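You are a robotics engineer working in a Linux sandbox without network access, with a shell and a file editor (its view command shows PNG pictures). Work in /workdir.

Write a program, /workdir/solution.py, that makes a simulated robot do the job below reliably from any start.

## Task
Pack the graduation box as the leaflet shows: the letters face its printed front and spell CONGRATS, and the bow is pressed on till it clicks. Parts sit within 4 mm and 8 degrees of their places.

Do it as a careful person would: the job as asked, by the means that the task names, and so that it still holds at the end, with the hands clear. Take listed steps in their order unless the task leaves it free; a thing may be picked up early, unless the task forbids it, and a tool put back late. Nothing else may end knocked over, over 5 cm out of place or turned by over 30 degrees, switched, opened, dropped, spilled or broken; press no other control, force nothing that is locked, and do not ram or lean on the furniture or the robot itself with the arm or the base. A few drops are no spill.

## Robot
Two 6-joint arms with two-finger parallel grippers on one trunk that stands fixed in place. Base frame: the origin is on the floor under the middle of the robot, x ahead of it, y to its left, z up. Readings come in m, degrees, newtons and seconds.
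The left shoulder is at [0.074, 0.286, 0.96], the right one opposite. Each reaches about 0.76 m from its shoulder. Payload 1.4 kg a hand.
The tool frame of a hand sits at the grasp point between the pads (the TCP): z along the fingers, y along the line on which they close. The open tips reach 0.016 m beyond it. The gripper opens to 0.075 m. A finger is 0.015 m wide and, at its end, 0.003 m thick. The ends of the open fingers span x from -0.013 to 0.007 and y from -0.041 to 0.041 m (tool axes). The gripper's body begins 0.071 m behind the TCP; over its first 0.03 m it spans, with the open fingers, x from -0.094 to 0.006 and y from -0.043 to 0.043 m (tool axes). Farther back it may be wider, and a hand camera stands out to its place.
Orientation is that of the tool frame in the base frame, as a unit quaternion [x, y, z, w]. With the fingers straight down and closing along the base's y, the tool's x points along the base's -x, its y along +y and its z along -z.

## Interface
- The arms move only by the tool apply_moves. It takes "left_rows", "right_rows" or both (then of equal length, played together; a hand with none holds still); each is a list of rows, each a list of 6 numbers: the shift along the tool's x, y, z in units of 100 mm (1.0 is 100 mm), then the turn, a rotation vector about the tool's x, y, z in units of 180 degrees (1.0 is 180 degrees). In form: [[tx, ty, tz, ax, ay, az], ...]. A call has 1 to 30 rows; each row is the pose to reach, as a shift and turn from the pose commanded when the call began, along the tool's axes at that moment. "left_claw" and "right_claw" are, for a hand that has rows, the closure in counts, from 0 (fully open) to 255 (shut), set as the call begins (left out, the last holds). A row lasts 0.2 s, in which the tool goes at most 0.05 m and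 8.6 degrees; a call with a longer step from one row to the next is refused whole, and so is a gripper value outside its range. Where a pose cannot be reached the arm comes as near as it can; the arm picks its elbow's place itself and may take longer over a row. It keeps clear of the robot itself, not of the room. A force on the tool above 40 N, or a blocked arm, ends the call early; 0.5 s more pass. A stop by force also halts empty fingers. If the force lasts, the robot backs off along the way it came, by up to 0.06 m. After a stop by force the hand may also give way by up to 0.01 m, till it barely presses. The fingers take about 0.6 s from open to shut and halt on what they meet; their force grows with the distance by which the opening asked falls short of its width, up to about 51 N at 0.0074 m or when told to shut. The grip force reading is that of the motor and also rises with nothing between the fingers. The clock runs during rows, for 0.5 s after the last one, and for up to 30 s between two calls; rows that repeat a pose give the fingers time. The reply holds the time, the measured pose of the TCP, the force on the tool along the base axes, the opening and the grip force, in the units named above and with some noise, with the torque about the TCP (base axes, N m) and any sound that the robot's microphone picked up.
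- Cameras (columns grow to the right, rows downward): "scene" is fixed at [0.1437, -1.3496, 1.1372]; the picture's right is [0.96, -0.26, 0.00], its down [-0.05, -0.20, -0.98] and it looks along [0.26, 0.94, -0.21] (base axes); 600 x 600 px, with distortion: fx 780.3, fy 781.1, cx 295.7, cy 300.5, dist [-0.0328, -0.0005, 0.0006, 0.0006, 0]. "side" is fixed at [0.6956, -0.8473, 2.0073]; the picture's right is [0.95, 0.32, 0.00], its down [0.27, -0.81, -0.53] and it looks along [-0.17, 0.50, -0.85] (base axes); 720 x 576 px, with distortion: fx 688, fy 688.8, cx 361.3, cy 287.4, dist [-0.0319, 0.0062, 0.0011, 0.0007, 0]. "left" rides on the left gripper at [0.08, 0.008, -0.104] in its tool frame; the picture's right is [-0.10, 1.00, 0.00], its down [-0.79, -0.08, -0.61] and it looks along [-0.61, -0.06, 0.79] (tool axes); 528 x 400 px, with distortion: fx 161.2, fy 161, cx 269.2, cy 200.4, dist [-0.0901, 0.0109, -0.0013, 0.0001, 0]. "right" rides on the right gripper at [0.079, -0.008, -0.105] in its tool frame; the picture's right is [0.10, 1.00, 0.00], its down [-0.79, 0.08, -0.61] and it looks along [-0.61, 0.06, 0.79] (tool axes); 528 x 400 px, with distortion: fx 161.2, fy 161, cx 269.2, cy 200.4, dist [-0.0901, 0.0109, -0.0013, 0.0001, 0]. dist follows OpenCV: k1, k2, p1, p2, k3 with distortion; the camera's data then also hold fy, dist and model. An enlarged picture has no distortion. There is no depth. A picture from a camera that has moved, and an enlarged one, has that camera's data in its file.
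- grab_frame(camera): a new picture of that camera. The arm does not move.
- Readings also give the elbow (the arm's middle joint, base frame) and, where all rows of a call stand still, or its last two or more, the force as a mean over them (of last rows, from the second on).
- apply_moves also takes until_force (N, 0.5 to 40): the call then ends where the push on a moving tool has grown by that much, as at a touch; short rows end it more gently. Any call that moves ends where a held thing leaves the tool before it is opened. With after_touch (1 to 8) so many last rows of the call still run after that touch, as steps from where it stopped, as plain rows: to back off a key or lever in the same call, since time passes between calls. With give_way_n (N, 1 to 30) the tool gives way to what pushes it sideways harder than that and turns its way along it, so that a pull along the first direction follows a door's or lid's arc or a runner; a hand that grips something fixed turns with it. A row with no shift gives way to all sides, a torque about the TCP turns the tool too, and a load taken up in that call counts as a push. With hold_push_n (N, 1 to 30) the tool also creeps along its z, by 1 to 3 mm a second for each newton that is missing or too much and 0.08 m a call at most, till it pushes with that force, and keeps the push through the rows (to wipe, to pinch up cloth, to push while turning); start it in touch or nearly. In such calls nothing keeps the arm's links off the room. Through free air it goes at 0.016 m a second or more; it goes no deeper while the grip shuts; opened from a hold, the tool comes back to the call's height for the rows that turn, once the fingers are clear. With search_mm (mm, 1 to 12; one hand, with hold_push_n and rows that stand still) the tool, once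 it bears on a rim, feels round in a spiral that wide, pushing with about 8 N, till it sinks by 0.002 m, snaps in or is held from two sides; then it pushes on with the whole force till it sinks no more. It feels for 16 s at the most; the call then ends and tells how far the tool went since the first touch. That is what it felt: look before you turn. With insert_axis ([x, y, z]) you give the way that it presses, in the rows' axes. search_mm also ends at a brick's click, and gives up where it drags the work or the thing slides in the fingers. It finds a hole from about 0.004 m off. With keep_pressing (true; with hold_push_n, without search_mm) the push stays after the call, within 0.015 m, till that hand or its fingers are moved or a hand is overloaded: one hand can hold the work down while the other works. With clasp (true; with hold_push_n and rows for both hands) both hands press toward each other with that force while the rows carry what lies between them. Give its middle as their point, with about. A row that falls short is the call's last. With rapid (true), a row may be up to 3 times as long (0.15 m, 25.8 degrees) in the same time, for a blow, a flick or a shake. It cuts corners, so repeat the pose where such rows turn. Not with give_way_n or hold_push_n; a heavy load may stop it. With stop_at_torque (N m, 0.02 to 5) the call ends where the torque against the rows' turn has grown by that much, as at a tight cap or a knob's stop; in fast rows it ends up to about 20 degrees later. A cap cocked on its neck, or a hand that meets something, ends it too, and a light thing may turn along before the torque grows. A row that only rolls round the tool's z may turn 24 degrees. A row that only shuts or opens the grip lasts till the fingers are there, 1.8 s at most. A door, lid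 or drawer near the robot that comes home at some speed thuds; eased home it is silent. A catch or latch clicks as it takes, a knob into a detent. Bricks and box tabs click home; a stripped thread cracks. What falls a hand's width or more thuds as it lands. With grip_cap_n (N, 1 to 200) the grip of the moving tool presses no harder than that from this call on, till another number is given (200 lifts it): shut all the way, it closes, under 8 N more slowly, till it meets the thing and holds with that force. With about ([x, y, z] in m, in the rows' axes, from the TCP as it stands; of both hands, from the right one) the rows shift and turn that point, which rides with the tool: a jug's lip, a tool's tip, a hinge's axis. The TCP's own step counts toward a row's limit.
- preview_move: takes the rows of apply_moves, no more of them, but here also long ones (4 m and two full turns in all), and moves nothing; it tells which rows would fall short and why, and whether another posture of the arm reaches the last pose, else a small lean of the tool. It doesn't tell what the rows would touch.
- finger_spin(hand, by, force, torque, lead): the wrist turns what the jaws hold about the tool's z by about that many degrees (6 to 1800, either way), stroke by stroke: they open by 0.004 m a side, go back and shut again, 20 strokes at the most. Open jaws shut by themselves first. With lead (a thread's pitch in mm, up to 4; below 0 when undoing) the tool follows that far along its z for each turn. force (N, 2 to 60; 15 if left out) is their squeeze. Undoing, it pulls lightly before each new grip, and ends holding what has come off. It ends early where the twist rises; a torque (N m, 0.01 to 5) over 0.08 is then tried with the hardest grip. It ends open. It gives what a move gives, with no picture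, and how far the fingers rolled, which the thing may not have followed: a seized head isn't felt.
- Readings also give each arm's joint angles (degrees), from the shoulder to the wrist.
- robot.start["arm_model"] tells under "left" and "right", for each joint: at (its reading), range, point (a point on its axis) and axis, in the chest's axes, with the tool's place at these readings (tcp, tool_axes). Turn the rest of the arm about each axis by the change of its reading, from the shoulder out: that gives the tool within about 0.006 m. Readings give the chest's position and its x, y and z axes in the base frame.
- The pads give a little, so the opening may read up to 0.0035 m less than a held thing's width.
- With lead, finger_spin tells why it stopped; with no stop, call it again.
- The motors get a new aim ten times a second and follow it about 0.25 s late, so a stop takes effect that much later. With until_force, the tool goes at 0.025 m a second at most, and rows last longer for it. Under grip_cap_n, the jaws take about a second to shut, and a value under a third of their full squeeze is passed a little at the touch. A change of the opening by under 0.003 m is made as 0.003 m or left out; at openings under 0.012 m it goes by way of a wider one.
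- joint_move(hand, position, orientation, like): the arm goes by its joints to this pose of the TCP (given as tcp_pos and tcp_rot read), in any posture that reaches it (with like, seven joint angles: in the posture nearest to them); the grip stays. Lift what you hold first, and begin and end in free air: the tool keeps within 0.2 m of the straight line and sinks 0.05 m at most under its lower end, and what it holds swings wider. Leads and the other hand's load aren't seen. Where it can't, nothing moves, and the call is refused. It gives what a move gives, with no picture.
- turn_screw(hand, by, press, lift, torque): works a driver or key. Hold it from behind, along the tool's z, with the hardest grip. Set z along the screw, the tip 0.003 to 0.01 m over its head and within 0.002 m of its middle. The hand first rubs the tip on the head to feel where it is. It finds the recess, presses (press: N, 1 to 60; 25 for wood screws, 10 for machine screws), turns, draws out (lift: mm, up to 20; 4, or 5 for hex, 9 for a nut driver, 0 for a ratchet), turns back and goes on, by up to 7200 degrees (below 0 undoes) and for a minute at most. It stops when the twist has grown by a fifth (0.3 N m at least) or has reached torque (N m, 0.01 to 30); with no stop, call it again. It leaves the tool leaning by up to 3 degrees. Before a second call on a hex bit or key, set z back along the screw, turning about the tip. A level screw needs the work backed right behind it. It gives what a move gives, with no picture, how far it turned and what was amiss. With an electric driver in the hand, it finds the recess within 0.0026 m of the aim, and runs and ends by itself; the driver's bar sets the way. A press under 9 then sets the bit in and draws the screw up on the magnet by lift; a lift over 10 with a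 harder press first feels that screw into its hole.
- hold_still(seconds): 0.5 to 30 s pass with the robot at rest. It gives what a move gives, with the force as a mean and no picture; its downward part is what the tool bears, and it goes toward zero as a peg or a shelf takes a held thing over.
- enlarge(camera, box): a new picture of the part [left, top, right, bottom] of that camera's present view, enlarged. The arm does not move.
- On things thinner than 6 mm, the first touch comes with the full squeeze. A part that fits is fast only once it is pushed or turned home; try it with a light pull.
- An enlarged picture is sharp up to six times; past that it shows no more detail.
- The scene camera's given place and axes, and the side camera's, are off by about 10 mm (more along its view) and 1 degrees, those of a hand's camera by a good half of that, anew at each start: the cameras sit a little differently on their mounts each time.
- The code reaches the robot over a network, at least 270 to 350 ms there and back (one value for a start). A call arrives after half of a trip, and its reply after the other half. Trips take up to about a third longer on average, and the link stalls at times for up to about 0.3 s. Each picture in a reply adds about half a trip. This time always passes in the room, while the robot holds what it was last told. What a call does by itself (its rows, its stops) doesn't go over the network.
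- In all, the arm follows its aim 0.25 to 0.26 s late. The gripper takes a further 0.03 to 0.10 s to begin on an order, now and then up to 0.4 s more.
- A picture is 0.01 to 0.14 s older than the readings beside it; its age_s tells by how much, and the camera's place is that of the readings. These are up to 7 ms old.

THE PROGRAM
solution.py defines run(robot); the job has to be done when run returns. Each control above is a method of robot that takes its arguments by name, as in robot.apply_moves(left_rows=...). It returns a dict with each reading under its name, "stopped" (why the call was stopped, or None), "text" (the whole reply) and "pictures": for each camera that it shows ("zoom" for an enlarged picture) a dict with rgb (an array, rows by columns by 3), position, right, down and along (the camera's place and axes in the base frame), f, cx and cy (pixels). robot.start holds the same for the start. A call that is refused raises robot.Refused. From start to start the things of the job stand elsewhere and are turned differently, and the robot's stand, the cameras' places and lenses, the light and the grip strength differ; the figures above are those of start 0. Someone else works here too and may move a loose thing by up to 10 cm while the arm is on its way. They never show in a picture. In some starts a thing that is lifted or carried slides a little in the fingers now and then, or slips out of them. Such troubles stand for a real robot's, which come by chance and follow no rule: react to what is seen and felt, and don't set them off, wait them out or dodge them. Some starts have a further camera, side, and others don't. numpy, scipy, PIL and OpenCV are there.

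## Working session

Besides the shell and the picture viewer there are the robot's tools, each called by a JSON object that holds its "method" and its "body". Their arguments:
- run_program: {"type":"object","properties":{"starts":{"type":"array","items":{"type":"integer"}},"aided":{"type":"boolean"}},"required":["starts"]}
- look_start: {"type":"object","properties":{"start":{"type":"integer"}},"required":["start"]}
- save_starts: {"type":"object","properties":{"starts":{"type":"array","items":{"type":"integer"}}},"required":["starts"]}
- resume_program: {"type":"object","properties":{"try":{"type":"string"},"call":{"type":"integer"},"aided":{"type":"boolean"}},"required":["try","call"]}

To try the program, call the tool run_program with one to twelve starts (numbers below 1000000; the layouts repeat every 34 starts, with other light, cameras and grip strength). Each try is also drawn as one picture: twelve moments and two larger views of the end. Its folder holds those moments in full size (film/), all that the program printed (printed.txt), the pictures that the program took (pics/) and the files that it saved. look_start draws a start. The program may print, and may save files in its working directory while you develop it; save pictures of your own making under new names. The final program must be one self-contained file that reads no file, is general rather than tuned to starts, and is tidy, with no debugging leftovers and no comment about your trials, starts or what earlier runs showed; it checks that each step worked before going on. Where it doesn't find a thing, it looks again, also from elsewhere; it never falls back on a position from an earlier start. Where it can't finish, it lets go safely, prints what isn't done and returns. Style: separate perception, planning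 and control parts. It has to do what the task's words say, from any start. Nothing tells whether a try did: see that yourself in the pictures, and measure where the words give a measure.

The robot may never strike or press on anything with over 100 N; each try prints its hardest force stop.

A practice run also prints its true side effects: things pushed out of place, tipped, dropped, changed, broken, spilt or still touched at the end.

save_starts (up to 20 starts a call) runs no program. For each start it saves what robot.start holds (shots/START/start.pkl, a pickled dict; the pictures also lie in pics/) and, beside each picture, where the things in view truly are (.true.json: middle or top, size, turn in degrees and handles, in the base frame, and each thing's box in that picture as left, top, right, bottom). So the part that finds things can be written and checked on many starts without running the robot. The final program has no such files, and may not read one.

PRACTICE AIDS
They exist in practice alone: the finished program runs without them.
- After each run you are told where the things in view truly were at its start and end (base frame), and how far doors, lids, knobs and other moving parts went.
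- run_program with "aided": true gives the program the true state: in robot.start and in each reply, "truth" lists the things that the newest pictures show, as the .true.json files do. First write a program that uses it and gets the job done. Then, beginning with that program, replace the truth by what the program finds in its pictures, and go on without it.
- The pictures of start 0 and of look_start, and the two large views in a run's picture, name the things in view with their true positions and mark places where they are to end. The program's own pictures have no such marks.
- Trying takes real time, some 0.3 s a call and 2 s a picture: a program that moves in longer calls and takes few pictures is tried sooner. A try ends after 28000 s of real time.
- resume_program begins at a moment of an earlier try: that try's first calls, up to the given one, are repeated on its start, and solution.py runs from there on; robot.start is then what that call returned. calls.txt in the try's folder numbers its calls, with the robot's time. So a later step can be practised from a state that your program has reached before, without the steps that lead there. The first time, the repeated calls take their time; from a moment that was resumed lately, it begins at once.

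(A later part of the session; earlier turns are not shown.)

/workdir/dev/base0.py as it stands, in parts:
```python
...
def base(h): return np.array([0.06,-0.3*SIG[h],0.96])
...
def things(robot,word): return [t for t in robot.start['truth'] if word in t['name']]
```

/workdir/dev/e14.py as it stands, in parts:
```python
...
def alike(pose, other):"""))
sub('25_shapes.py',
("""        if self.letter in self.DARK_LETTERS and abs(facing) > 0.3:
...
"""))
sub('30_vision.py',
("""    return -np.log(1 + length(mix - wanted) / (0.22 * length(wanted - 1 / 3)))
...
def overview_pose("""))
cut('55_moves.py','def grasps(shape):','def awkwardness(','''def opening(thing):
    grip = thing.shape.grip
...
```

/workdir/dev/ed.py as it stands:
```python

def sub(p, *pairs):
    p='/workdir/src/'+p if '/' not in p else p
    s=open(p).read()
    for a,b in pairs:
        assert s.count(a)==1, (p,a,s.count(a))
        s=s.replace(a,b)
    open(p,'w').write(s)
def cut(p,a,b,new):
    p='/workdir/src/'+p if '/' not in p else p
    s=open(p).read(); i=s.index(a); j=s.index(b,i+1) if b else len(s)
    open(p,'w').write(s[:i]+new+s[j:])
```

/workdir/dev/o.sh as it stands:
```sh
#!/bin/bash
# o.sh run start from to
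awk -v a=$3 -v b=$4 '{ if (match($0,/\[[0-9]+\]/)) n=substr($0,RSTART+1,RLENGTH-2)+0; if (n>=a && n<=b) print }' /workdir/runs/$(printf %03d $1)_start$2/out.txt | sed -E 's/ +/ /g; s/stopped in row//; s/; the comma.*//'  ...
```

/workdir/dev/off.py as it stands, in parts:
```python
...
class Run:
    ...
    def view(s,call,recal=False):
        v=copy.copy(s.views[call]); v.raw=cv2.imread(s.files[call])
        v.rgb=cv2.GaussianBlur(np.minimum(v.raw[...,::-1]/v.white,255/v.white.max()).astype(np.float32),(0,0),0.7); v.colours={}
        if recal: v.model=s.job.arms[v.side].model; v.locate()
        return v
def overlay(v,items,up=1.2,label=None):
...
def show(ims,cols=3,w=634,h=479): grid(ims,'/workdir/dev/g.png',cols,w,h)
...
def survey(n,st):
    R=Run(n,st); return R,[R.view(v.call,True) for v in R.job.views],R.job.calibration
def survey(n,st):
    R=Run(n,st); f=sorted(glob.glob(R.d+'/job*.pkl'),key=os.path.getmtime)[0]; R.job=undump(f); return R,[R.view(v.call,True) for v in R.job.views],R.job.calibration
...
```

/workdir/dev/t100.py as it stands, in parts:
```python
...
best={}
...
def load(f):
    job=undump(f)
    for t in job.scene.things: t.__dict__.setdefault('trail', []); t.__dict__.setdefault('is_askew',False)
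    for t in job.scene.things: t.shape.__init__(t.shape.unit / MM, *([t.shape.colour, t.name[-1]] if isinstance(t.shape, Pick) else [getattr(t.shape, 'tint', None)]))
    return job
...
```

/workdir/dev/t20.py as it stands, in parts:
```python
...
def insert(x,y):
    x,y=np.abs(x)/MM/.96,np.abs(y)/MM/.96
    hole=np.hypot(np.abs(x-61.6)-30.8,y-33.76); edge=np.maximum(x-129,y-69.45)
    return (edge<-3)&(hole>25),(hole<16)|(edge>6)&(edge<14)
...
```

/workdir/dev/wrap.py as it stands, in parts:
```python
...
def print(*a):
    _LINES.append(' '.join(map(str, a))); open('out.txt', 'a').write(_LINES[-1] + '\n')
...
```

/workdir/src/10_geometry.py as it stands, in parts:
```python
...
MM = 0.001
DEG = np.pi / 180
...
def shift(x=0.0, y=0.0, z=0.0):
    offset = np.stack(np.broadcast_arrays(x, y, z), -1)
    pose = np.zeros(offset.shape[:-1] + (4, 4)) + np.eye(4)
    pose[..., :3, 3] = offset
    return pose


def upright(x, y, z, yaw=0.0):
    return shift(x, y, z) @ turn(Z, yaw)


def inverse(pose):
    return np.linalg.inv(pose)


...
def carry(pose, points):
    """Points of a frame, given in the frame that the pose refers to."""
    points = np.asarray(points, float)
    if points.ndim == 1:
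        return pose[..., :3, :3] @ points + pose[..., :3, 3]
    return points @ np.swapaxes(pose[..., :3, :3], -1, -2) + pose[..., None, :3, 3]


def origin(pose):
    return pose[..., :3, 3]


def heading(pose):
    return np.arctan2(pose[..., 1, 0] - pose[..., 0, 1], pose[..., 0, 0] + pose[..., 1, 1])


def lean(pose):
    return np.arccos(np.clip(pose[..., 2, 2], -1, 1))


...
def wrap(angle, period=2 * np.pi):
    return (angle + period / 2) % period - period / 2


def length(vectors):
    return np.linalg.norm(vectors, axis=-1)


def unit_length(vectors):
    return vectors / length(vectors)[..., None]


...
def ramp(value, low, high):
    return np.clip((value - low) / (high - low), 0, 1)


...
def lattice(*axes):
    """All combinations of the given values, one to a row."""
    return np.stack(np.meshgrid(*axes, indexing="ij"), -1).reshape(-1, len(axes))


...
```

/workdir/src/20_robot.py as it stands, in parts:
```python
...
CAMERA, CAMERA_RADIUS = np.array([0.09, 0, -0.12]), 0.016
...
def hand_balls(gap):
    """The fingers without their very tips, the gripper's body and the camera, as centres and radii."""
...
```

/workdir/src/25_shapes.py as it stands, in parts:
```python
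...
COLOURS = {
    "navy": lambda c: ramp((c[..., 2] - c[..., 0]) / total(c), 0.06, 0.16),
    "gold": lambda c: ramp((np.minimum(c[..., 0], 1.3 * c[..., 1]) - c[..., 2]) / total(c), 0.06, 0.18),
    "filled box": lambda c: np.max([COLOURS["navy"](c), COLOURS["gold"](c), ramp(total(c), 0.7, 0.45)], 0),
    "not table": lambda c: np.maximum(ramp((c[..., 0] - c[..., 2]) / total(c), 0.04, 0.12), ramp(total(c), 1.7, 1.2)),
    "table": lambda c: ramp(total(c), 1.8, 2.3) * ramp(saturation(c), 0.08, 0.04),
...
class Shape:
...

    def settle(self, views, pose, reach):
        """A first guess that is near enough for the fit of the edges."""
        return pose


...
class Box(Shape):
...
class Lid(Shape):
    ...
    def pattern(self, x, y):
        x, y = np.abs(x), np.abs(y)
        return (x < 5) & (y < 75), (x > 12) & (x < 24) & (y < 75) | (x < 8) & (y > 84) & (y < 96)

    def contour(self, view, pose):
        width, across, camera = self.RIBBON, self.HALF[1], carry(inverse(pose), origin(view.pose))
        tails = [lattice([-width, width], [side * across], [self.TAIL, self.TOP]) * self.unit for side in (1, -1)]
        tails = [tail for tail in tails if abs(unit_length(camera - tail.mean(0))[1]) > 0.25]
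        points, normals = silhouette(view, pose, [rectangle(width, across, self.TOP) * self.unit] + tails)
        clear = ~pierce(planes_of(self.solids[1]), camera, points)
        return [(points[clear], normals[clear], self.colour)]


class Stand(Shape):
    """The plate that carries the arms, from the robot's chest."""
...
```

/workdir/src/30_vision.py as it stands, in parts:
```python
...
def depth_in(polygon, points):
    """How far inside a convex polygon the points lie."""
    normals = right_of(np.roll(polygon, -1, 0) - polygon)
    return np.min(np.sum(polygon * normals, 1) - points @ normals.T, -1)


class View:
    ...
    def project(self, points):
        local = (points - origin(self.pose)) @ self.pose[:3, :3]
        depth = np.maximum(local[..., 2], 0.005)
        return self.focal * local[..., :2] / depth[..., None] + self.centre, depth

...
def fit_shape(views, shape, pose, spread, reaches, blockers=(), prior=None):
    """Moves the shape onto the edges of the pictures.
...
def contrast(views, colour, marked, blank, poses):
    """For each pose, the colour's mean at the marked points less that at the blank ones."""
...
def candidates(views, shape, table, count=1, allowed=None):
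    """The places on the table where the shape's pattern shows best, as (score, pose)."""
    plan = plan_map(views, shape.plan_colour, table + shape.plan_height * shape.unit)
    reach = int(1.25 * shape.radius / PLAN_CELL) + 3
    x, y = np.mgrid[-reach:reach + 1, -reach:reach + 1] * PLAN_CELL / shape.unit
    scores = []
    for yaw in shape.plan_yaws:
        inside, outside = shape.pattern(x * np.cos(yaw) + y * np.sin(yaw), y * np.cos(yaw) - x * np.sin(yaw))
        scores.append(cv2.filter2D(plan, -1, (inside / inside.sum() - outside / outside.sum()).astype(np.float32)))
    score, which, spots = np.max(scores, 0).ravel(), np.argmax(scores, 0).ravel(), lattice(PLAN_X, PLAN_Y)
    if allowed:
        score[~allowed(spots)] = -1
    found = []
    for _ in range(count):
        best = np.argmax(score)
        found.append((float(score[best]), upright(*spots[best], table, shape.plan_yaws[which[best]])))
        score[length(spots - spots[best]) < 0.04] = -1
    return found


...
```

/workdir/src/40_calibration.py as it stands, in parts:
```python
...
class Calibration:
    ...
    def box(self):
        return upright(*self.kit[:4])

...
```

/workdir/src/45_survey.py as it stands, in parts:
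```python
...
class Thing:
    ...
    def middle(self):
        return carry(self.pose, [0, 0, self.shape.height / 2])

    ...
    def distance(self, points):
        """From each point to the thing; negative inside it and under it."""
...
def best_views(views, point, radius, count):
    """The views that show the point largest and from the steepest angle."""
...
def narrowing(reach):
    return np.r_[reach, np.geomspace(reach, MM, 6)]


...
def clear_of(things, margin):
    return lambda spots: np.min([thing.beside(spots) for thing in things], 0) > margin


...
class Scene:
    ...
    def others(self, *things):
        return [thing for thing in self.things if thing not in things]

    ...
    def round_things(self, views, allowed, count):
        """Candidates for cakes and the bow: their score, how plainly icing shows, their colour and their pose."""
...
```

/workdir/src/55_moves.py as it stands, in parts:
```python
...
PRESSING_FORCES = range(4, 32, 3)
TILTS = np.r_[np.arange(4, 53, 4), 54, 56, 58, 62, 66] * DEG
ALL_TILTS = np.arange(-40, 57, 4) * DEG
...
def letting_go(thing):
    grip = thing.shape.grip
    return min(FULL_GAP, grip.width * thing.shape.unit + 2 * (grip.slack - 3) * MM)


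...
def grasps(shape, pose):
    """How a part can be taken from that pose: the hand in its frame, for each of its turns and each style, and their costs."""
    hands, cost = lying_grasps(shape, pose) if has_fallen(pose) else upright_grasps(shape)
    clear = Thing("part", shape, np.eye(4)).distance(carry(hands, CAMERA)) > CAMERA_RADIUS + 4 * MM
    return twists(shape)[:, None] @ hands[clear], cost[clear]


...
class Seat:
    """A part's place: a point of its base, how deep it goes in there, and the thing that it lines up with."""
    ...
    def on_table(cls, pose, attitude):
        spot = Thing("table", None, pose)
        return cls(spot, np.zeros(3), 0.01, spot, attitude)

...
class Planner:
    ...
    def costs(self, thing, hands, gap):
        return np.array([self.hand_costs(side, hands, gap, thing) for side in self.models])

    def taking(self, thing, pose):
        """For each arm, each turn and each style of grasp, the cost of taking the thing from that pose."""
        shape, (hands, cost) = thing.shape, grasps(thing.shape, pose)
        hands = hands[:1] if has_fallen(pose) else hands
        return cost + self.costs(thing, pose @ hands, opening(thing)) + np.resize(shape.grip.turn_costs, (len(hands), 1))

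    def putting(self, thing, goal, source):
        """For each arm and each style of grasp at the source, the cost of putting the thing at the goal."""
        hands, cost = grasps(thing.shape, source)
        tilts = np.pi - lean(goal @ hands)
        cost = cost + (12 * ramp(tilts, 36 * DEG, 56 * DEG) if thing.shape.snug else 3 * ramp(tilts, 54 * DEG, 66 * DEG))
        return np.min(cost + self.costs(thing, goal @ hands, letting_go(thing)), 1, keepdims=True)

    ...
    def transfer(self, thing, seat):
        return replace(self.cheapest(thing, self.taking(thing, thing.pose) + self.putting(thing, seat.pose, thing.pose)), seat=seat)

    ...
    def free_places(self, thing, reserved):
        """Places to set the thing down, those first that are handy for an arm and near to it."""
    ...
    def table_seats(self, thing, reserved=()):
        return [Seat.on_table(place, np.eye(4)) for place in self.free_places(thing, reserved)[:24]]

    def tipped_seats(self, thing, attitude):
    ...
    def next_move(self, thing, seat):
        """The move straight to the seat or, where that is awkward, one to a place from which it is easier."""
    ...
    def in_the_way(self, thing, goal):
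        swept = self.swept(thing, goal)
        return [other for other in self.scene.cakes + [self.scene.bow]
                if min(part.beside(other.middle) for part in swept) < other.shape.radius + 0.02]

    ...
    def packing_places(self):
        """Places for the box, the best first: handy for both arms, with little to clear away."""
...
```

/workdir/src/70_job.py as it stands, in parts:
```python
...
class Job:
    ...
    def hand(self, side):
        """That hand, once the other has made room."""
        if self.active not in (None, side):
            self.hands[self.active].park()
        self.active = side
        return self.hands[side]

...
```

```bash
cd /workdir/dev && cat keep.sh; ls ../keep | tr '\n' ' ' | tail -c 900; du -sh ../keep ../runs; df -h /workdir | tail -1; python3 - <<'E'
from ed import *
sub('25_shapes.py',('''    def settle(self, views, pose, reach):
        """A first guess''','''    def from_plan(self, views, pose):
        """The pose that a match of its pattern stands for."""
        return pose

    def settle(self, views, pose, reach):
        """A first guess'''),
('''(x < 8) & (y > 84) & (y < 96)
''','''(x < 8) & (y > 84) & (y < 96)

    def from_plan(self, views, pose):
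        """Seen lengthways, the ribbon's tails look like more of its top, so the match may lie anywhere along it."""
        ends = np.array([-1, 1]) * self.HALF[1]
        ribbon = np.r_[lattice([-4, 4], ends, self.TAIL + np.array([4, 12, 24, 44])), lattice([-4, 4], np.outer(ends, [0.5, 0.8, 0.95]).ravel(), [self.TOP])]
        beyond = np.r_[lattice([-4, 4], ends, self.TAIL - np.array([4, 12, 24])), lattice([-4, 4], np.outer(ends, [1.06, 1.2, 1.5]).ravel(), [self.TOP])]
        marked, blank = ribbon * self.unit, np.r_[beyond, ribbon * [3.2, 1, 1]] * self.unit
        x, y, yaw = lattice(np.arange(-12, 13, 2) * MM, np.arange(-90, 91, 3) * MM, np.arange(-10, 11, 2) * DEG).T
        poses, views = pose @ upright(x, y, 0, yaw), best_views(views, carry(pose, marked.mean(0)), 0.05, 2)
        return poses[np.argmax(contrast(views, "gold", marked, blank, poses))] if views else pose
'''))
sub('30_vision.py',('upright(*spots[best], table, shape.plan_yaws[which[best]])))','shape.from_plan(views, upright(*spots[best], table, shape.plan_yaws[which[best]]))))'))
E
cat > t102.py <<'E'
from t100 import *
ims=[]
for st,f in sorted(best.items()):
    n=int(f[14:17]); s=int(f.split('start')[1].split('/')[0])
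    try: R,V,cal=survey(n,s)
    except Exception as e: print(st,'no pics',repr(e)[:50]); continue
    sc=R.job.scene; sh=Lid(sc.scale); t=time.time(); p=sh.from_plan(V,sc.lid.pose); t=time.time()-t
    B=best_views(V,carry(p,[0,0,.05]),0.05,2)
    if not B: print(st,'no view'); continue
    F=[fit_shape(B[:1],sh,q,[.014,.014,.0025,.01,.01,.2],narrowing(.014)) for q in (sc.lid.pose,p)]
    print(st,origin(p)[:2],origin(inverse(sc.lid.pose)@p)[:2]/MM,'%.0f'%(wrap(heading(p)-heading(sc.lid.pose))/DEG),len(B),['%.2f'%x.support for x in F],np.round(origin(inverse(p)@F[1].pose)/MM),'%.1fs'%t)
    if st in (1,2,5,9,14,10): ims.append(overlay(B[0],[(sh,sc.lid.pose),(sh,p,(0,255,0))],1.0,str(st)))
show(ims,3,528,400)
E
python3 t102.py
```

```text
#!/bin/bash
cd /workdir; mkdir -p keep
for d in runs/*; do n=$(basename $d); if [ ! -d keep/$n ] && ls $d/pics/*.png >/dev/null 2>&1; then mkdir keep/$n; cp -l $d/pics/*zoom.png keep/$n/ 2>/dev/null; cp -rl $d/film $d/film.png keep/$n/ 2>/dev/null; fi; done
002_start0 026_start12 027_start12 028_start12 029_start12 030_start12 030_start2 031_start12 031_start2 032_start0 032_start46 033_start46 034_start46 035_start46 036_start46 037_start0 038_start0 038_start1 038_start3 038_start4 039_start3 040_start3 041_start37 042_start3 043_start1 043_start15 043_start4 043_start5 043_start6 043_start7 043_start8 043_start9 044_start1 044_start15 044_start3 044_start5 044_start6 044_start7 044_start8 044_start9 045_start3 046_start3 047_start3 048_start1 048_start10 048_start11 048_start14 048_start2 048_start3 048_start5 048_start8 049_start3 050_start2 050_start8 051_start2 051_start8 052_start8 053_start8 054_start8 055_start2 055_start8 056_start10 057_start10 057_start8 058_start10 058_start8 059_start2 059_start8 060_start2 061_start2 061_start8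 062_start12 062_start13 062_start16 062_start8 063_start0 063_start12 063_start14 063_start42 2.9G	../keep
610M	../runs
/dev/vda        252G  8.0G   74G  10% /
0 [0.564 0.428] [ 2. -6.] 0 2 ['0.88', '1.00'] [-1.  1. -0.] 0.1s
1 [0.73  0.352] [0. 3.] -2 2 ['0.96', '0.96'] [-1. -4.  1.] 0.1s
2 [0.736 0.37 ] [ 0. -3.] 0 2 ['0.94', '0.96'] [-1. -1. -0.] 0.1s
3 [0.697 0.349] [ 2. -3.] 0 2 ['0.99', '0.99'] [-2. -0.  1.] 0.1s
4 [0.628 0.281] [ 2. -6.] 2 2 ['0.97', '0.99'] [-2.  2.  1.] 0.1s
5 [0.706 0.496] [ 0. -3.] 0 2 ['0.99', '0.99'] [-2.  2.  2.] 0.1s
6 [0.667 0.367] [0. 0.] 0 2 ['1.00', '1.00'] [-2.  0. -1.] 0.1s
7 [0.616 0.254] [-2. -3.] 0 2 ['0.98', '0.98'] [ 2. -1. -1.] 0.1s
8 [0.604 0.263] [-2. -3.] 0 2 ['1.00', '1.00'] [1. 2. 2.] 0.1s
9 [0.676 0.535] [-0.  0.] -2 1 ['0.97', '0.98'] [-2.  1.  2.] 0.1s
10 [0.697 0.4  ] [ 0. -6.] 0 2 ['1.00', '1.00'] [-1.  3. -2.] 0.1s
11 [0.601 0.36 ] [ 0. -9.] -2 1 ['0.96', '0.95'] [-2.  2.  1.] 0.1s
12 [0.549 0.235] [-2. -3.] 2 2 ['0.95', '0.95'] [-0. -1. -1.] 0.1s
13 [0.587 0.319] [ 0. -3.] -2 2 ['0.94', '0.94'] [0. 2. 4.] 0.1s
14 [0.769 0.329] [ 2. -3.] 0 2 ['0.96', '0.94'] [-2.  1.  1.] 0.1s
15 [0.61  0.362] [-2. -3.] 0 2 ['0.98', '0.98'] [ 3. -0.  1.] 0.1s
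16 [0.574 0.345] [ 2. -3.] 2 2 ['0.99', '0.99'] [-2.  2.  1.] 0.1s
```

View /workdir/dev/g.png

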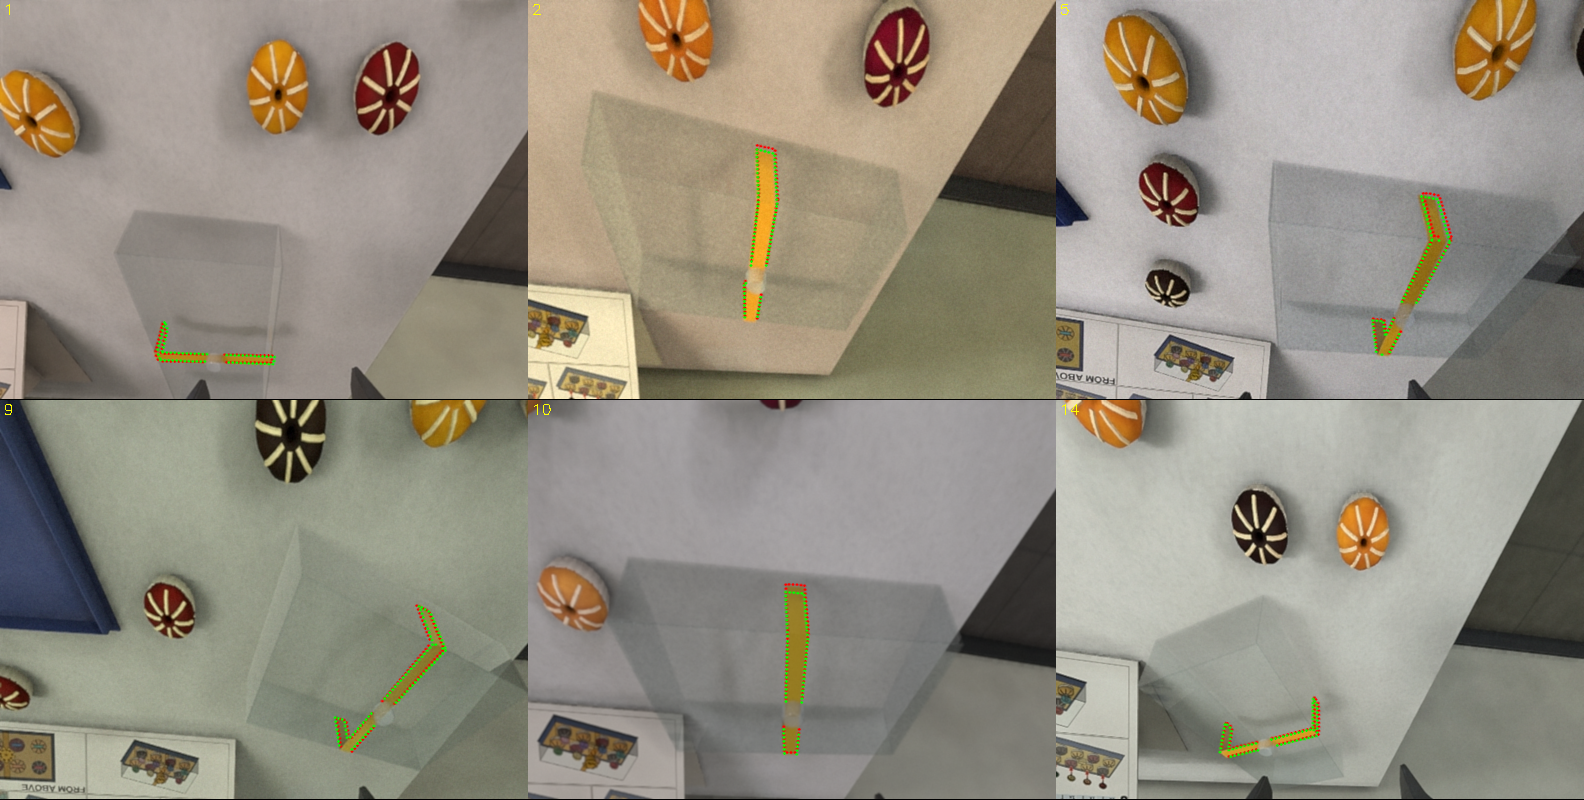

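```bash
cd /workdir/dev && cat > t103.py <<'E'
from t100 import *
R=Run(48,2); sh=Lid(0.97)
N=[n for n in R.notes if n['name']=='lid' and 'fit' in n]; sh=Lid(N[0]['shape'].unit/MM)
old=N[0]['before']; new=N[-1]['fit'].pose
ribbon=np.r_[lattice([-4,4],[78.4],[24,32,44,64]),lattice([-4,4],[30,50,70],[78])]*sh.unit
out=[]
for c,v in R.views.items():
    if v.side!='left': continue
    px=v.project(carry(old,ribbon))[0]
    if not ((px>0)&(px<v.size)).all(1).mean()>0.5: continue
    v=R.view(c); out.append('%d:%.1f/%.1f'%(c,contrast([v],'gold',ribbon,ribbon*[3.5,1,1],old),contrast([v],'gold',ribbon,ribbon*[3.5,1,1],new)))
print(*out)
for m in R.moves:
    if m['call']>860 and m['side']=='left':
        h=v.model.hand(m['q']); print(m['call'],origin(h),carry(h,CAMERA),m['stopped'])
print(open(R.d+'/printed.txt').read()[-700:])
E
python3 t103.py; ls ../runs/048_start2 | grep -v job
```

```text
36:0.8/0.0 40:0.7/0.4 42:0.8/0.4 221:0.4/-0.0 225:0.3/-0.0 394:-0.0/0.4 398:-0.0/0.2 877:0.2/0.8 878:0.2/0.8 879:0.2/0.8
861 [0.431 0.027 0.966] [0.332 0.099 1.053] None
872 [0.716 0.37  0.964] [0.566 0.367 0.957] None
874 [0.709 0.371 0.985] [0.559 0.369 0.978] None
876 [0.616 0.36  0.986] [0.475 0.346 1.035] None
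[214] the held thing left th; [243] the held thing left th; [248] lost red velvet cake; [291] the held thing left th; [331] the held thing left th; [359] the held thing left th; [387] the held thing left th; [415] the held thing left th; [854] lost pick S; [873] lost lid; TROUBLE the lid is out of reach

calls.txt
film
film.png
log.pkl
out.txt
pics
printed.txt
solution.py
```

```bash
cd /workdir/dev && ./o.sh 48 2 220 270 110 | head -30; cat >> t103.py <<'E'
L=Thing('lid',sh,old); c,r=hand_balls(0.07); mod=[v for v in R.views.values() if v.side=='left'][-1].model
for m in R.moves:
    if 220<m['call']<395 and m['side']=='left':
        h=mod.hand(m['q']); d=(L.distance(carry(h,c))-r).min()
        if d<0.03: print(m['call'],origin(h),int(d/MM),end='; ')
E
python3 t103.py | tail -1 | cut -c1-900; ls ../runs/048_start2/film
```

```text
[220] hold lemon cake sup 0.91 n 138 d -0.2 0.2 -0.0 | 0.3 0.7 0.7 | truth -0.2 0.7 -1.7 yaw -22.4
[221] locate box sup 0.99 n 223 d 0.4 0.8 0.5 | 0.1 0.1 -0.0 | truth 0.3 0.8 -1.8 yaw -90.0
[221] miss lemon cake max 0.7 z 48.4 48.4
[222] hover lemon cake err -0.3 -0.0 0.4 | -0.0 0.0 -0.0 gap 37.4 grip 1.8 F 0.6 -0.9 0.7 J3 67
[224] hold lemon cake sup 0.75 n 136 d -0.1 0.2 -0.3 | 0.3 1.1 0.7 | truth -0.8 0.7 -1.8 yaw -22.2
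[225] locate box sup 0.98 n 230 d -0.8 0.4 -0.6 | 0.1 0.1 -0.0 | truth -0.5 1.2 -2.4 yaw -90.0
[225] miss lemon cake max 1.0 z 0.6 0.6
[226] seated lemon cake err 0.5 0.5 1.5 | -0.2 0.0 0.2 gap 37.4 grip 1.7 F 0.1 0.9 0.3 J3 69
[228] hold lemon cake sup 0.68 n 136 d 0.5 -0.5 -0.7 | -0.6 1.1 -0.4 | truth -0.2 0.6 -2.3 yaw 22.2
[228] miss lemon cake max 1.6 z 1.2 1.2
[231] locate lemon cake sup 0.62 n 227 d 0.7 0.7 0.2 | 0.0 0.1 0.8 | truth 0.6 0.8 -2.7 yaw -22.0
[231] result lemon cake -0.1 -2.2 0.2 yaw -90.0 True
== red velvet cake left tilt 12 cost 0.4
[235] locate red velvet sup 0.90 n 249 d -2.7 0.6 0.4 | -0.0 -0.2 1.1 | truth -1.3 0.6 -0.6 yaw -22.4
[237] locate red velvet sup 0.89 n 244 d -0.7 0.1 -1.1 | 0.1 -0.0 0.0 | truth -1.9 0.6 -1.7 yaw -22.3
[239] down red velvet err 0.9 -0.0 0.5 | 0.1 -0.0 -0.1 gap 59.7 grip 0.0 F 0.8 -0.4 1.4 J3 110
[241] locate red velvet sup 0.85 n 229 d -0.3 0.2 -0.1 | 0.1 0.2 -0.1 | truth -2.1 0.8 -1.9 yaw -22.4
 [243] STOPPED [' 4 (left hand): the held thing left the tool
[243] gripped red velvet err 1.3 -0.4 0.2 | -0.3 -0.0 -0.3 gap 39.4 grip 0.1 F -0.2 0.2 0.8 J3 110
[248] hold red velvet sup 0.09 n 148 d 0.3 -3.0 -4.4 | 4.2 7.6 -0.5 | truth 37.1 -159.5 65.7 yaw -5.6
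[248] LOST red velvet cake
[253] again red velvet sup 0.68 n 236 d -1.0 2.9 -6.3 | -0.5 -0.1 0.6 | truth 2.9 1.1 -7.4 yaw -22.4
== red velvet cake left tilt 12 cost 0.4
[256] locate red velvet sup 0.67 n 226 d -0.1 -0.7 1.8 | -0.1 -0.4 0.3 | truth 2.7 0.3 -5.6 yaw -22.1
[258] locate red velvet sup 0.65 n 246 d -0.0 -0.1 0.2 | -0.4 -0.6 0.1 | truth 2.6 0.2 -5.4 yaw -22.0
[260] down red velvet err -0.1 -0.4 -0.2 | -0.0 -0.2 -0.1 gap 59.7 grip 0.1 F -0.3 -0.4 0.4 J3 110
[262] locate red velvet sup 0.70 n 230 d -0.3 0.3 0.4 | -0.2 -0.4 -0.1 | truth 2.4 0.4 -4.9 yaw -22.1
[264] gripped red velvet err 0.5 1.4 -0.5 | 0.3 -0.2 -0.0 gap 38.6 grip 0.8 F -0.8 -0.9 0.1 J3 110
[269] hold red velvet sup 0.80 n 158 d -1.4 1.4 1.9 | -0.1 -0.1 -0.4 | truth 0.7 -0.4 -3.4 yaw 22.4
[270] locate box sup 0.96 n 181 d 0.3 0.2 0.5 | 0.1 0.0 -0.0 | truth -0.2 1.4 -1.8 yaw 90.0

00_0s.png
01_38s.png
02_96s.png
03_140s.png
04_239s.png
05_333s.png
06_520s.png
07_723s.png
08_896s.png
09_1049s.png
10_1291s.png
11_1465s.png
```

View /workdir/runs/048_start2/film.png

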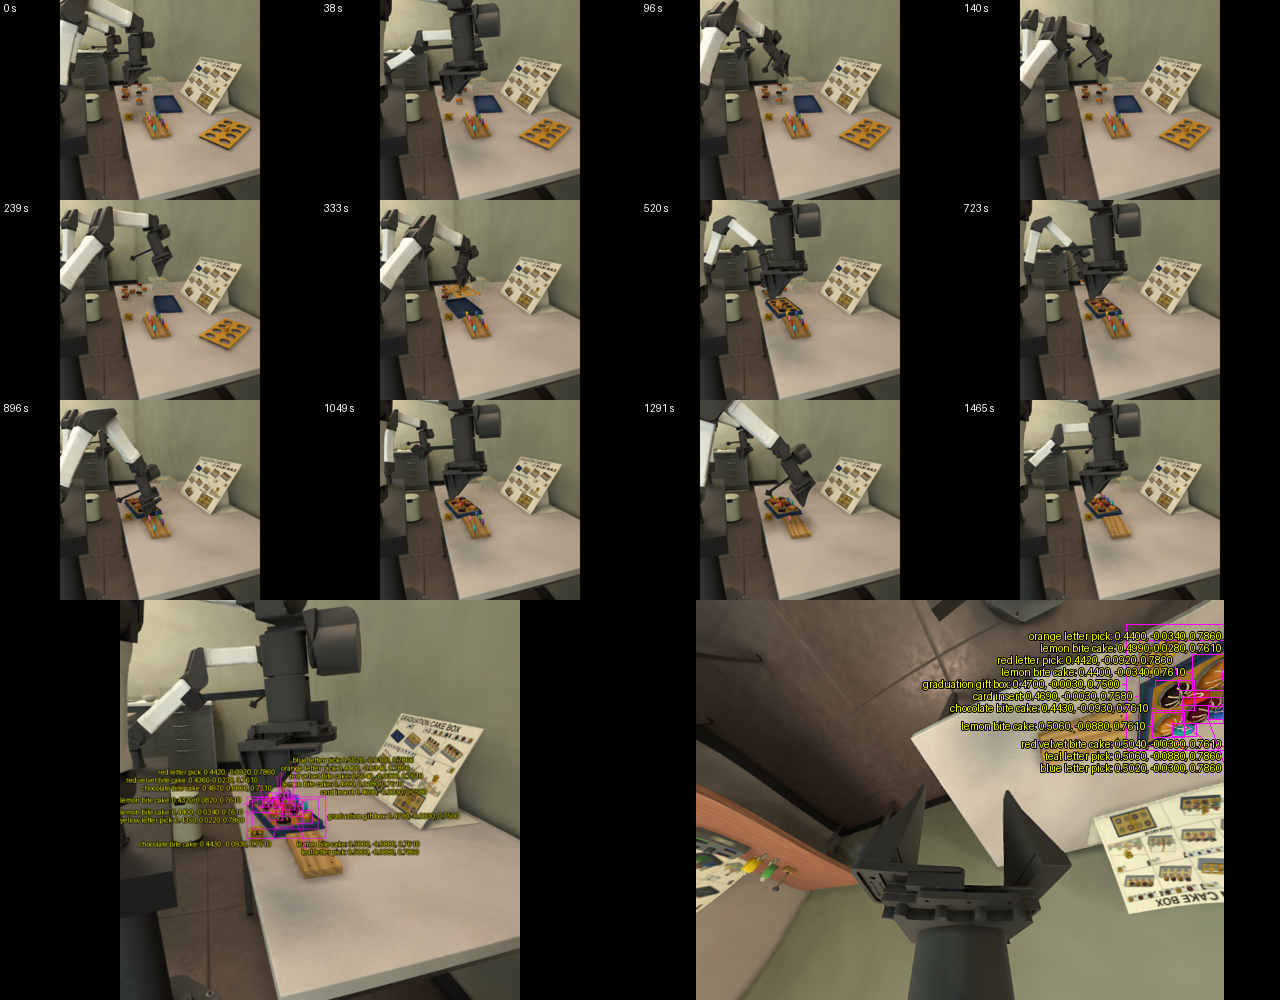

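```bash
cd /workdir/dev && python3 - <<'E'
from ed import *
cut('25_shapes.py','        ends = np.array([-1, 1]) * self.HALF[1]','        x, y, yaw = lattice(np.arange(-12',
'''        def points(heights, shares):
            half = np.r_[lattice([-4, 4], self.HALF[1:], heights), lattice([-4, 4], np.array(shares) * self.HALF[1], [self.TOP])]
            return np.r_[half, half * [1, -1, 1]] * self.unit

        marked = points([24, 32, 44, 64], [0.5, 0.8, 0.95])
        blank = np.r_[points([16, 8, -4], [1.06, 1.2, 1.5]), marked * [3.2, 1, 1]]
''')
sub('55_moves.py',('54, 56, 58, 62, 66] * DEG','54, 56, 58, 62, 66, 70, 74, 77] * DEG'))
E
cat > t101.py <<'E'
from t100 import *
for st in (2,14):
  job=load(best[st]); sc=job.scene; P=job.planner; m=P.models['left']; box=sc.box
  box.pose=P.packing_places()[0][0]
  for t in sc.cakes+sc.picks+[sc.insert]: sc.things.remove(t)
  seat=job.seat(box,0,0,Box.LEDGE,20)
  for yaw in (0,30,90):
    out=[]
    for r in (0.64,0.67,0.70,0.72,0.74,0.75,0.76):
      sc.lid.pose=upright(m.base[0]+r,0.37,sc.table,yaw*DEG); t=time.time(); mv=P.next_move(sc.lid,seat)
      out.append('%.2f:%.0f/%d'%(r,mv.cost,(np.pi-lean(mv.grasp))/DEG+.5)+('>%.2f'%length((origin(mv.seat.pose)-m.base)[:2]) if mv.seat is not seat else '')+' (%.0f)'%P.taking(sc.lid,sc.lid.pose).min())
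    print(yaw,*out,'%.1fs'%(time.time()-t))
E
python3 t101.py
```

```text
0 0.64:8/40 (2) 0.67:14/48 (3) 0.70:20/62 (4) 0.72:21/66 (5) 0.74:23/70 (7) 0.75:27/70 (10) 0.76:inf/4 (inf) 0.1s
30 0.64:10/40 (2) 0.67:15/48 (3) 0.70:21/62 (4) 0.72:22/70 (5) 0.74:25/70 (8) 0.75:inf/4 (inf) 0.76:inf/4 (inf) 0.2s
90 0.64:8/40 (2) 0.67:14/48 (3) 0.70:20/62 (4) 0.72:21/66 (5) 0.74:23/70 (7) 0.75:27/70 (10) 0.76:inf/4 (inf) 0.2s
0 0.64:11/44 (2) 0.67:16/48 (3) 0.70:20/62 (4) 0.72:22/66 (5) 0.74:26/70 (8) 0.75:inf/4 (inf) 0.76:inf/4 (inf) 0.1s
30 0.64:13/40>0.46 (2) 0.67:18/48>0.46 (3) 0.70:23/70 (5) 0.72:25/70 (6) 0.74:inf/4 (inf) 0.75:inf/4 (inf) 0.76:inf/4 (inf) 0.1s
90 0.64:10/44 (2) 0.67:15/48 (3) 0.70:20/62 (4) 0.72:22/66 (5) 0.74:26/70 (8) 0.75:inf/4 (inf) 0.76:inf/4 (inf) 0.1s
```

```bash
cd /workdir && grep -n "def putting" -A8 src_bak_063/55_moves.py; grep -n "def stopover" -A16 src_bak_063/55_moves.py; grep -n "def bring" -A24 src_bak_063/70_job.py; grep -n "putting(" src/*.py | cut -c1-150
```

```text
108:    def putting(self, thing, pose):
109-        costs = self.costs(thing, pose, letting_go(thing.shape))
110-        return costs + thing.shape.snug * 12 * ramp(np.resize(TILTS, costs.shape[-1]), 36 * DEG, 56 * DEG)
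111-
112-    def cheapest(self, thing, costs):
113-        arm, twist, style = np.unravel_index(np.argmin(costs), costs.shape)
114-        return Move(list(self.models)[arm], grasps(thing.shape)[twist, style], costs.min())
115-
116-    def best_move(self, thing, taking, putting):
158:    def stopover(self, thing, goal=None, reserved=()):
159-        """The best place to set the thing down on its way to the goal, the move there, and the cost of both moves."""
160-        taking = self.taking(thing, thing.pose)
161-        putting = np.zeros(taking.shape) if goal is None else self.putting(thing, goal)
162-        best = None, None, np.inf
163-        for place in self.free_places(thing, reserved):
164-            there = self.taking(thing, place)
165-            move = self.best_move(thing, taking, there)
166-            cost = move.cost + self.best_move(thing, there, putting).cost
167-            if cost < best[2]:
168-                best = place, move, cost
169-        return best
170-
171-    def tow(self, insert, goal):
172-        """How to draw the insert nearer with shut fingers in a hole: the arm, the hand's path and where it ends."""
173-        side = min(self.models, key=lambda side: length(self.models[side].base - insert.middle))
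174-        model, putting, best = self.models[side], self.putting(insert, goal), (np.inf, None, None)
97:    def bring(self, thing, seat):
98-        """One move towards having the thing in its seat. Returns whether it is there."""
99-        for side, hand in self.hands.items():
100-            if hand.load:
101-                self.unload(self.hand(side), seat)
102-        if seat.holds(thing):
103-            return True
104-        move = self.planner.transfer(thing, seat.pose)
105-        place, first, cost = self.planner.stopover(thing, seat.pose) if move.cost > 10 else (None, None, np.inf)
106-        if thing is self.scene.insert and min(cost, move.cost) > 16:
107-            side, path, end = self.planner.tow(thing, seat.pose)
108-            self.hand(side).tow(thing, path, end)
109-        elif cost + 2 < move.cost:
110-            self.transfer(thing, first, Seat.on_table(place))
111-        elif np.isfinite(move.cost):
112-            self.transfer(thing, move, seat)
113-        else:
114-            raise Trouble(f"the {thing.name} is out of reach")
115-        note("result", thing, seat, None)
116-        return seat.holds(thing)
117-
118-    def draw_box(self, goal):
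119-        """One move towards having the box at the goal. Returns whether it is there."""
120-        box = self.scene.box
121-        if apart(box.pose, goal) < 0.015 and abs(wrap(heading(box.pose) - heading(goal))) < 6 * DEG:
src/55_moves.py:129:    def putting(self, thing, goal, source):
src/55_moves.py:141:        return replace(self.cheapest(thing, self.taking(thing, thing.pose) + self.putting(thing, seat.pose, thing.pose)), seat=sea
src/55_moves.py:212:        onward = np.min([self.putting(thing, goal.pose, left_in(seats[0])) for goal in goals], 0) if goals else 0
src/55_moves.py:216:                move = self.cheapest(thing, cost + taking + self.putting(thing, seat.pose, thing.pose))
src/55_moves.py:237:        model, putting, best = self.models[side], self.putting(insert, goal, insert.pose), (np.inf, None, None)
```

```bash
cd /workdir/dev && python3 - <<'E'
from ed import *
sub('55_moves.py',('''    def putting(self, thing, goal, source):
        """For each arm and each style of grasp at the source, the cost of putting the thing at the goal."""
        hands, cost = grasps(thing.shape, source)
        tilts = np.pi - lean(goal @ hands)
        cost = cost + (12 * ramp(tilts, 36 * DEG, 56 * DEG) if thing.shape.snug else 3 * ramp(tilts, 54 * DEG, 66 * DEG))
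        return np.min(cost + self.costs(thing, goal @ hands, letting_go(thing)), 1, keepdims=True)
''','''    def putting(self, thing, seat, source):
        """For each arm and each style of grasp at the source, the cost of putting the thing into the seat."""
        hands, cost = grasps(thing.shape, source)
        tilts, is_tight = np.pi - lean(seat.pose @ hands), thing.shape.snug and seat.base.shape
        cost = cost + (12 * ramp(tilts, 36 * DEG, 56 * DEG) if is_tight else 0) + 3 * ramp(tilts, 54 * DEG, 66 * DEG)
        return np.min(cost + self.costs(thing, seat.pose @ hands, letting_go(thing)), 1, keepdims=True)
'''),
('self.putting(thing, seat.pose, thing.pose)), seat=seat)','self.putting(thing, seat, thing.pose)), seat=seat)'),
('self.putting(thing, goal.pose, left_in','self.putting(thing, goal, left_in'),
('taking + self.putting(thing, seat.pose, thing.pose))\n','taking + self.putting(thing, seat, thing.pose))\n'),
('def tow(self, insert, goal)','def tow(self, insert, seat)'),('self.putting(insert, goal, insert.pose)','self.putting(insert, seat, insert.pose)'),
('''        return [Seat.on_table(place, np.eye(4)) for place in self.free_places(thing, reserved)[:24]]
''','''        """The handiest free places, and some of all the others."""
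        places = self.free_places(thing, reserved)
        return [Seat.on_table(place, np.eye(4)) for place in np.r_[places[:24], places[24::len(places) // 24 + 1]]]
'''))
sub('70_job.py',('self.planner.tow(thing, seat.pose)','self.planner.tow(thing, seat)'))
E
python3 t101.py; cat > t104.py <<'E'
from t100 import *
for st,f in sorted(best.items()):
  job=load(f); sc=job.scene; P=job.planner; box=sc.box; m=P.models['right']
  goal=P.packing_places()[0][0]; way=P.in_the_way(box,goal); box.pose=goal
  for t in way: sc.things.remove(t)
  seat=job.seat(box,0,0,Box.FLOOR,20); out=[]; p0=sc.insert.pose; u=unit_length((origin(p0)-m.base)*[1,1,0])
  for d in (0,0.05,0.1):
    sc.insert.pose=shift(*d*u)@p0; mv=P.next_move(sc.insert,seat); r=length((origin(sc.insert.pose)-m.base)[:2])
    if r<0.77: out.append('%.2f:%.0f/%d'%(r,mv.cost,(np.pi-lean(mv.grasp))/DEG+.5)+('>%.2f'%length((origin(mv.seat.pose)-m.base)[:2]) if mv.seat is not seat else ''))
  print(st,*out,'| cakes',np.sort([length((c.middle-P.models['left'].base)[:2]) for c in sc.cakes])[-2:].round(2),'picks %.2f'%max(length((c.middle-m.base)[:2]) for c in sc.picks))
E
python3 t104.py
```

```text
0 0.64:8/40 (2) 0.67:7/54>0.49 (3) 0.70:9/56>0.49 (4) 0.72:12/62>0.49 (5) 0.74:15/70>0.49 (7) 0.75:18/70>0.49 (10) 0.76:inf/4 (inf) 0.1s
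30 0.64:10/40 (2) 0.67:7/54>0.49 (3) 0.70:10/56>0.49 (4) 0.72:13/62>0.49 (5) 0.74:16/70>0.49 (8) 0.75:inf/4 (inf) 0.76:inf/4 (inf) 0.1s
90 0.64:8/40 (2) 0.67:7/54>0.49 (3) 0.70:9/56>0.49 (4) 0.72:12/62>0.49 (5) 0.74:15/70>0.49 (7) 0.75:18/70>0.49 (10) 0.76:inf/4 (inf) 0.1s
0 0.64:7/48>0.53 (2) 0.67:8/54>0.49 (3) 0.70:12/58>0.46 (4) 0.72:15/66>0.52 (5) 0.74:18/70>0.52 (8) 0.75:inf/4 (inf) 0.76:inf/4 (inf) 0.1s
30 0.64:8/48>0.53 (2) 0.67:9/54>0.46 (3) 0.70:13/62>0.46 (5) 0.72:16/70>0.38 (6) 0.74:inf/4 (inf) 0.75:inf/4 (inf) 0.76:inf/4 (inf) 0.1s
90 0.64:7/48>0.44 (2) 0.67:8/54>0.47 (3) 0.70:12/58>0.44 (4) 0.72:15/70>0.47 (5) 0.74:18/70>0.46 (8) 0.75:inf/4 (inf) 0.76:inf/4 (inf) 0.1s
0 0.67:7/48>0.60 0.72:14/56>0.61 0.77:inf/4 | cakes [0.62 0.67] picks 0.46
1 0.56:2/32 0.61:4/36 0.66:7/52>0.56 | cakes [0.47 0.63] picks 0.46
2 0.69:inf/4 0.74:inf/4 | cakes [0.54 0.57] picks 0.45
3 0.63:8/54>0.52 0.68:inf/4 0.73:inf/4 | cakes [0.64 0.68] picks 0.39
4 0.59:3/36 0.64:6/36 0.69:7/54>0.47 | cakes [0.59 0.68] picks 0.32
5 0.66:12/54>0.48 0.71:inf/4 0.76:inf/4 | cakes [0.59 0.69] picks 0.50
6 0.57:3/28 0.62:5/36 0.67:7/52>0.49 | cakes [0.54 0.55] picks 0.35
7 0.55:1/28 0.60:3/36 0.65:8/40 | cakes [0.44 0.49] picks 0.40
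8 0.62:4/36 0.67:7/48>0.53 0.72:inf/4 | cakes [0.48 0.48] picks 0.41
9 0.70:inf/4 0.75:inf/4 | cakes [0.56 0.71] picks 0.51
10 0.66:8/48>0.61 0.71:14/56>0.59 0.76:inf/4 | cakes [0.46 0.58] picks 0.43
11 0.64:10/40 0.69:9/54>0.46 0.74:inf/4 | cakes [0.5 0.5] picks 0.37
12 0.55:2/28 0.60:3/36 0.65:8/40 | cakes [0.51 0.61] picks 0.31
13 0.47:2/16 0.52:3/28 0.57:4/36 | cakes [0.48 0.6 ] picks 0.30
14 0.67:9/54>0.52 0.72:inf/4 | cakes [0.5  0.51] picks 0.40
15 0.72:inf/4 0.77:inf/4 | cakes [0.45 0.69] picks 0.49
16 0.59:3/36 0.64:9/40 0.69:13/56>0.58 | cakes [0.38 0.43] picks 0.41
```

```bash
cd /workdir && for d in runs/061_start2 runs/048_start2 runs/044_start9 runs/044_start15 runs/043_start15 runs/043_start9 runs/048_start5; do echo $d $(cut -c1-200 $d/printed.txt | grep -o "TROUBLE.*\|CRASH.*"); grep -E "== insert|result  insert|LOST insert" $d/out.txt | sed -E 's/ +/ /g' | cut -c1-70 | head -7 | tr '\n' ';'; echo; done; grep -n "def grasps" -A10 src_bak_063/55_moves.py
```

```text
runs/061_start2

runs/048_start2
[146] result insert -401.2 -100.4 -1.1 yaw -75.4 False;== insert right tilt 28 cost 3.0;[172] result insert -0.1 0.3 0.9 yaw -0.6 True;
runs/044_start9 TROUBLE the bow was not found again

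runs/044_start15 TROUBLE the bow was not found again

runs/043_start15
[190] LOST insert;[201] LOST insert;[212] LOST insert;[223] LOST insert;[234] LOST insert;[245] LOST insert;[256] LOST insert;
runs/043_start9 TROUBLE the insert was not found aga
[140] result insert 407.7 -107.8 -0.9 yaw -1.8 False;== insert right tilt 36 cost 4.0;[242] result insert 441.6 -224.7 -1.7 yaw -61.1 False;== insert right tilt 36 cost 4.3;== insert right tilt 36 cost 6.6;[491] LOST insert;== insert right tilt 36 cost 6.6;
runs/048_start5 TROUBLE the red velvet cake was not found again
== insert right tilt 54 cost 6.7;[173] result insert 410.3 -258.1 -2.0 yaw 61.8 False;== insert right tilt 36 cost 5.3;[200] result insert -0.6 0.7 0.4 yaw -0.3 True;
16:def grasps(shape):
17-    """The hand's poses in the part's frame, for each turn of its symmetry and each way to hold it."""
18-    grip = shape.grip
19-    x, y, azimuth, _ = np.repeat(grip.spots, len(TILTS), 0).T
20-    hands = tool_pose(np.c_[x, y, 0 * x] * shape.unit, azimuth, np.resize(TILTS, len(x))) @ shift(*-PAD)
21-    hands[:, 2, 3] += np.maximum(grip.height * shape.unit, grip.floor * shape.unit - carry(hands, TIP)[:, 2])
22-    return twists(shape)[:, None] @ hands
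23-
24-
25-def opening(shape):
26-    return min(FULL_GAP, shape.grip.width * shape.unit + 2 * shape.grip.slack * MM)
```

```bash
cd /workdir/dev && cat > t105.py <<'E'
from t100 import *
R,V,cal=survey(63,42); sc=R.job.scene
print([(t.name[:5],np.round(t.middle[:2],2)) for t in sc.cakes+[sc.bow]])
S=copy.copy(sc); S.things=[sc.box,sc.insert,sc.rack,sc.lid,sc.leaflet]
clear=clear_of(S.things,0.012)
for e in S.round_things(V,lambda s: clear(s)&(depth_in(S.outline,s)>0.01),30): print('%.2f %.2f'%e[:2],np.round(e[2],2),'%.2f'%COLOURS['gold'](np.array(e[2])),origin(e[4])[:2])
print([(t.name,origin(t.pose)[:2]) for t in S.things])
show([overlay(v,[(sc.bow.shape,sc.bow.pose)],0.75) for v in V[4:]],3,396,300)
E
python3 t105.py
```

```text
[('choco', array([0.44, 0.01])), ('choco', array([0.36, 0.19])), ('red v', array([0.47, 0.34])), ('lemon', array([0.35, 0.35])), ('red v', array([0.52, 0.45])), ('lemon', array([0.42, 0.26])), ('lemon', array([0.36, 0.03])), ('lemon', array([0.41, 0.11])), ('bow', array([ 0.96, -0.11]))]
1.00 0.06 [0.88 0.65 0.31] 1.00 [ 0.394 -0.113]
0.99 0.38 [1.09 0.75 0.35] 1.00 [0.406 0.115]
0.96 0.44 [1.04 0.7  0.33] 1.00 [0.415 0.265]
0.94 0.39 [1.08 0.74 0.36] 1.00 [0.358 0.037]
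0.93 0.52 [1.01 0.68 0.3 ] 1.00 [0.349 0.346]
0.77 0.56 [0.46 0.18 0.2 ] 0.00 [0.466 0.34 ]
0.76 0.05 [0.88 0.65 0.33] 1.00 [ 0.961 -0.107]
0.73 0.48 [0.46 0.23 0.22] 0.18 [0.508 0.451]
0.65 0.73 [0.21 0.16 0.15] 0.44 [0.439 0.01 ]
0.61 0.70 [0.2  0.15 0.13] 0.47 [0.367 0.19 ]
0.50 0.02 [1.04 0.87 0.45] 1.00 [ 0.589 -0.341]
0.50 0.01 [0.39 0.41 0.39] 0.00 [ 0.964 -0.287]
0.41 0.02 [0.16 0.16 0.16] 0.00 [ 0.553 -0.668]
0.38 0.02 [0.88 0.84 0.48] 1.00 [ 0.583 -0.299]
0.37 0.01 [0.43 0.45 0.43] 0.00 [ 0.958 -0.329]
0.33 0.02 [0.36 0.35 0.32] 0.00 [ 0.409 -0.665]
0.33 0.02 [0.3  0.3  0.28] 0.00 [ 0.505 -0.668]
0.33 0.01 [0.43 0.44 0.42] 0.00 [ 0.958 -0.371]
0.32 0.03 [0.33 0.32 0.3 ] 0.00 [ 0.451 -0.665]
0.30 0.01 [0.44 0.46 0.43] 0.00 [ 0.955 -0.416]
0.27 0.00 [0.37 0.39 0.37] 0.00 [ 0.961 -0.245]
[('box', array([ 0.589, -0.077])), ('insert', array([ 0.673, -0.401])), ('rack', array([ 0.427, -0.356])), ('lid', array([0.601, 0.265])), ('leaflet', array([0.764, 0.043]))]
```

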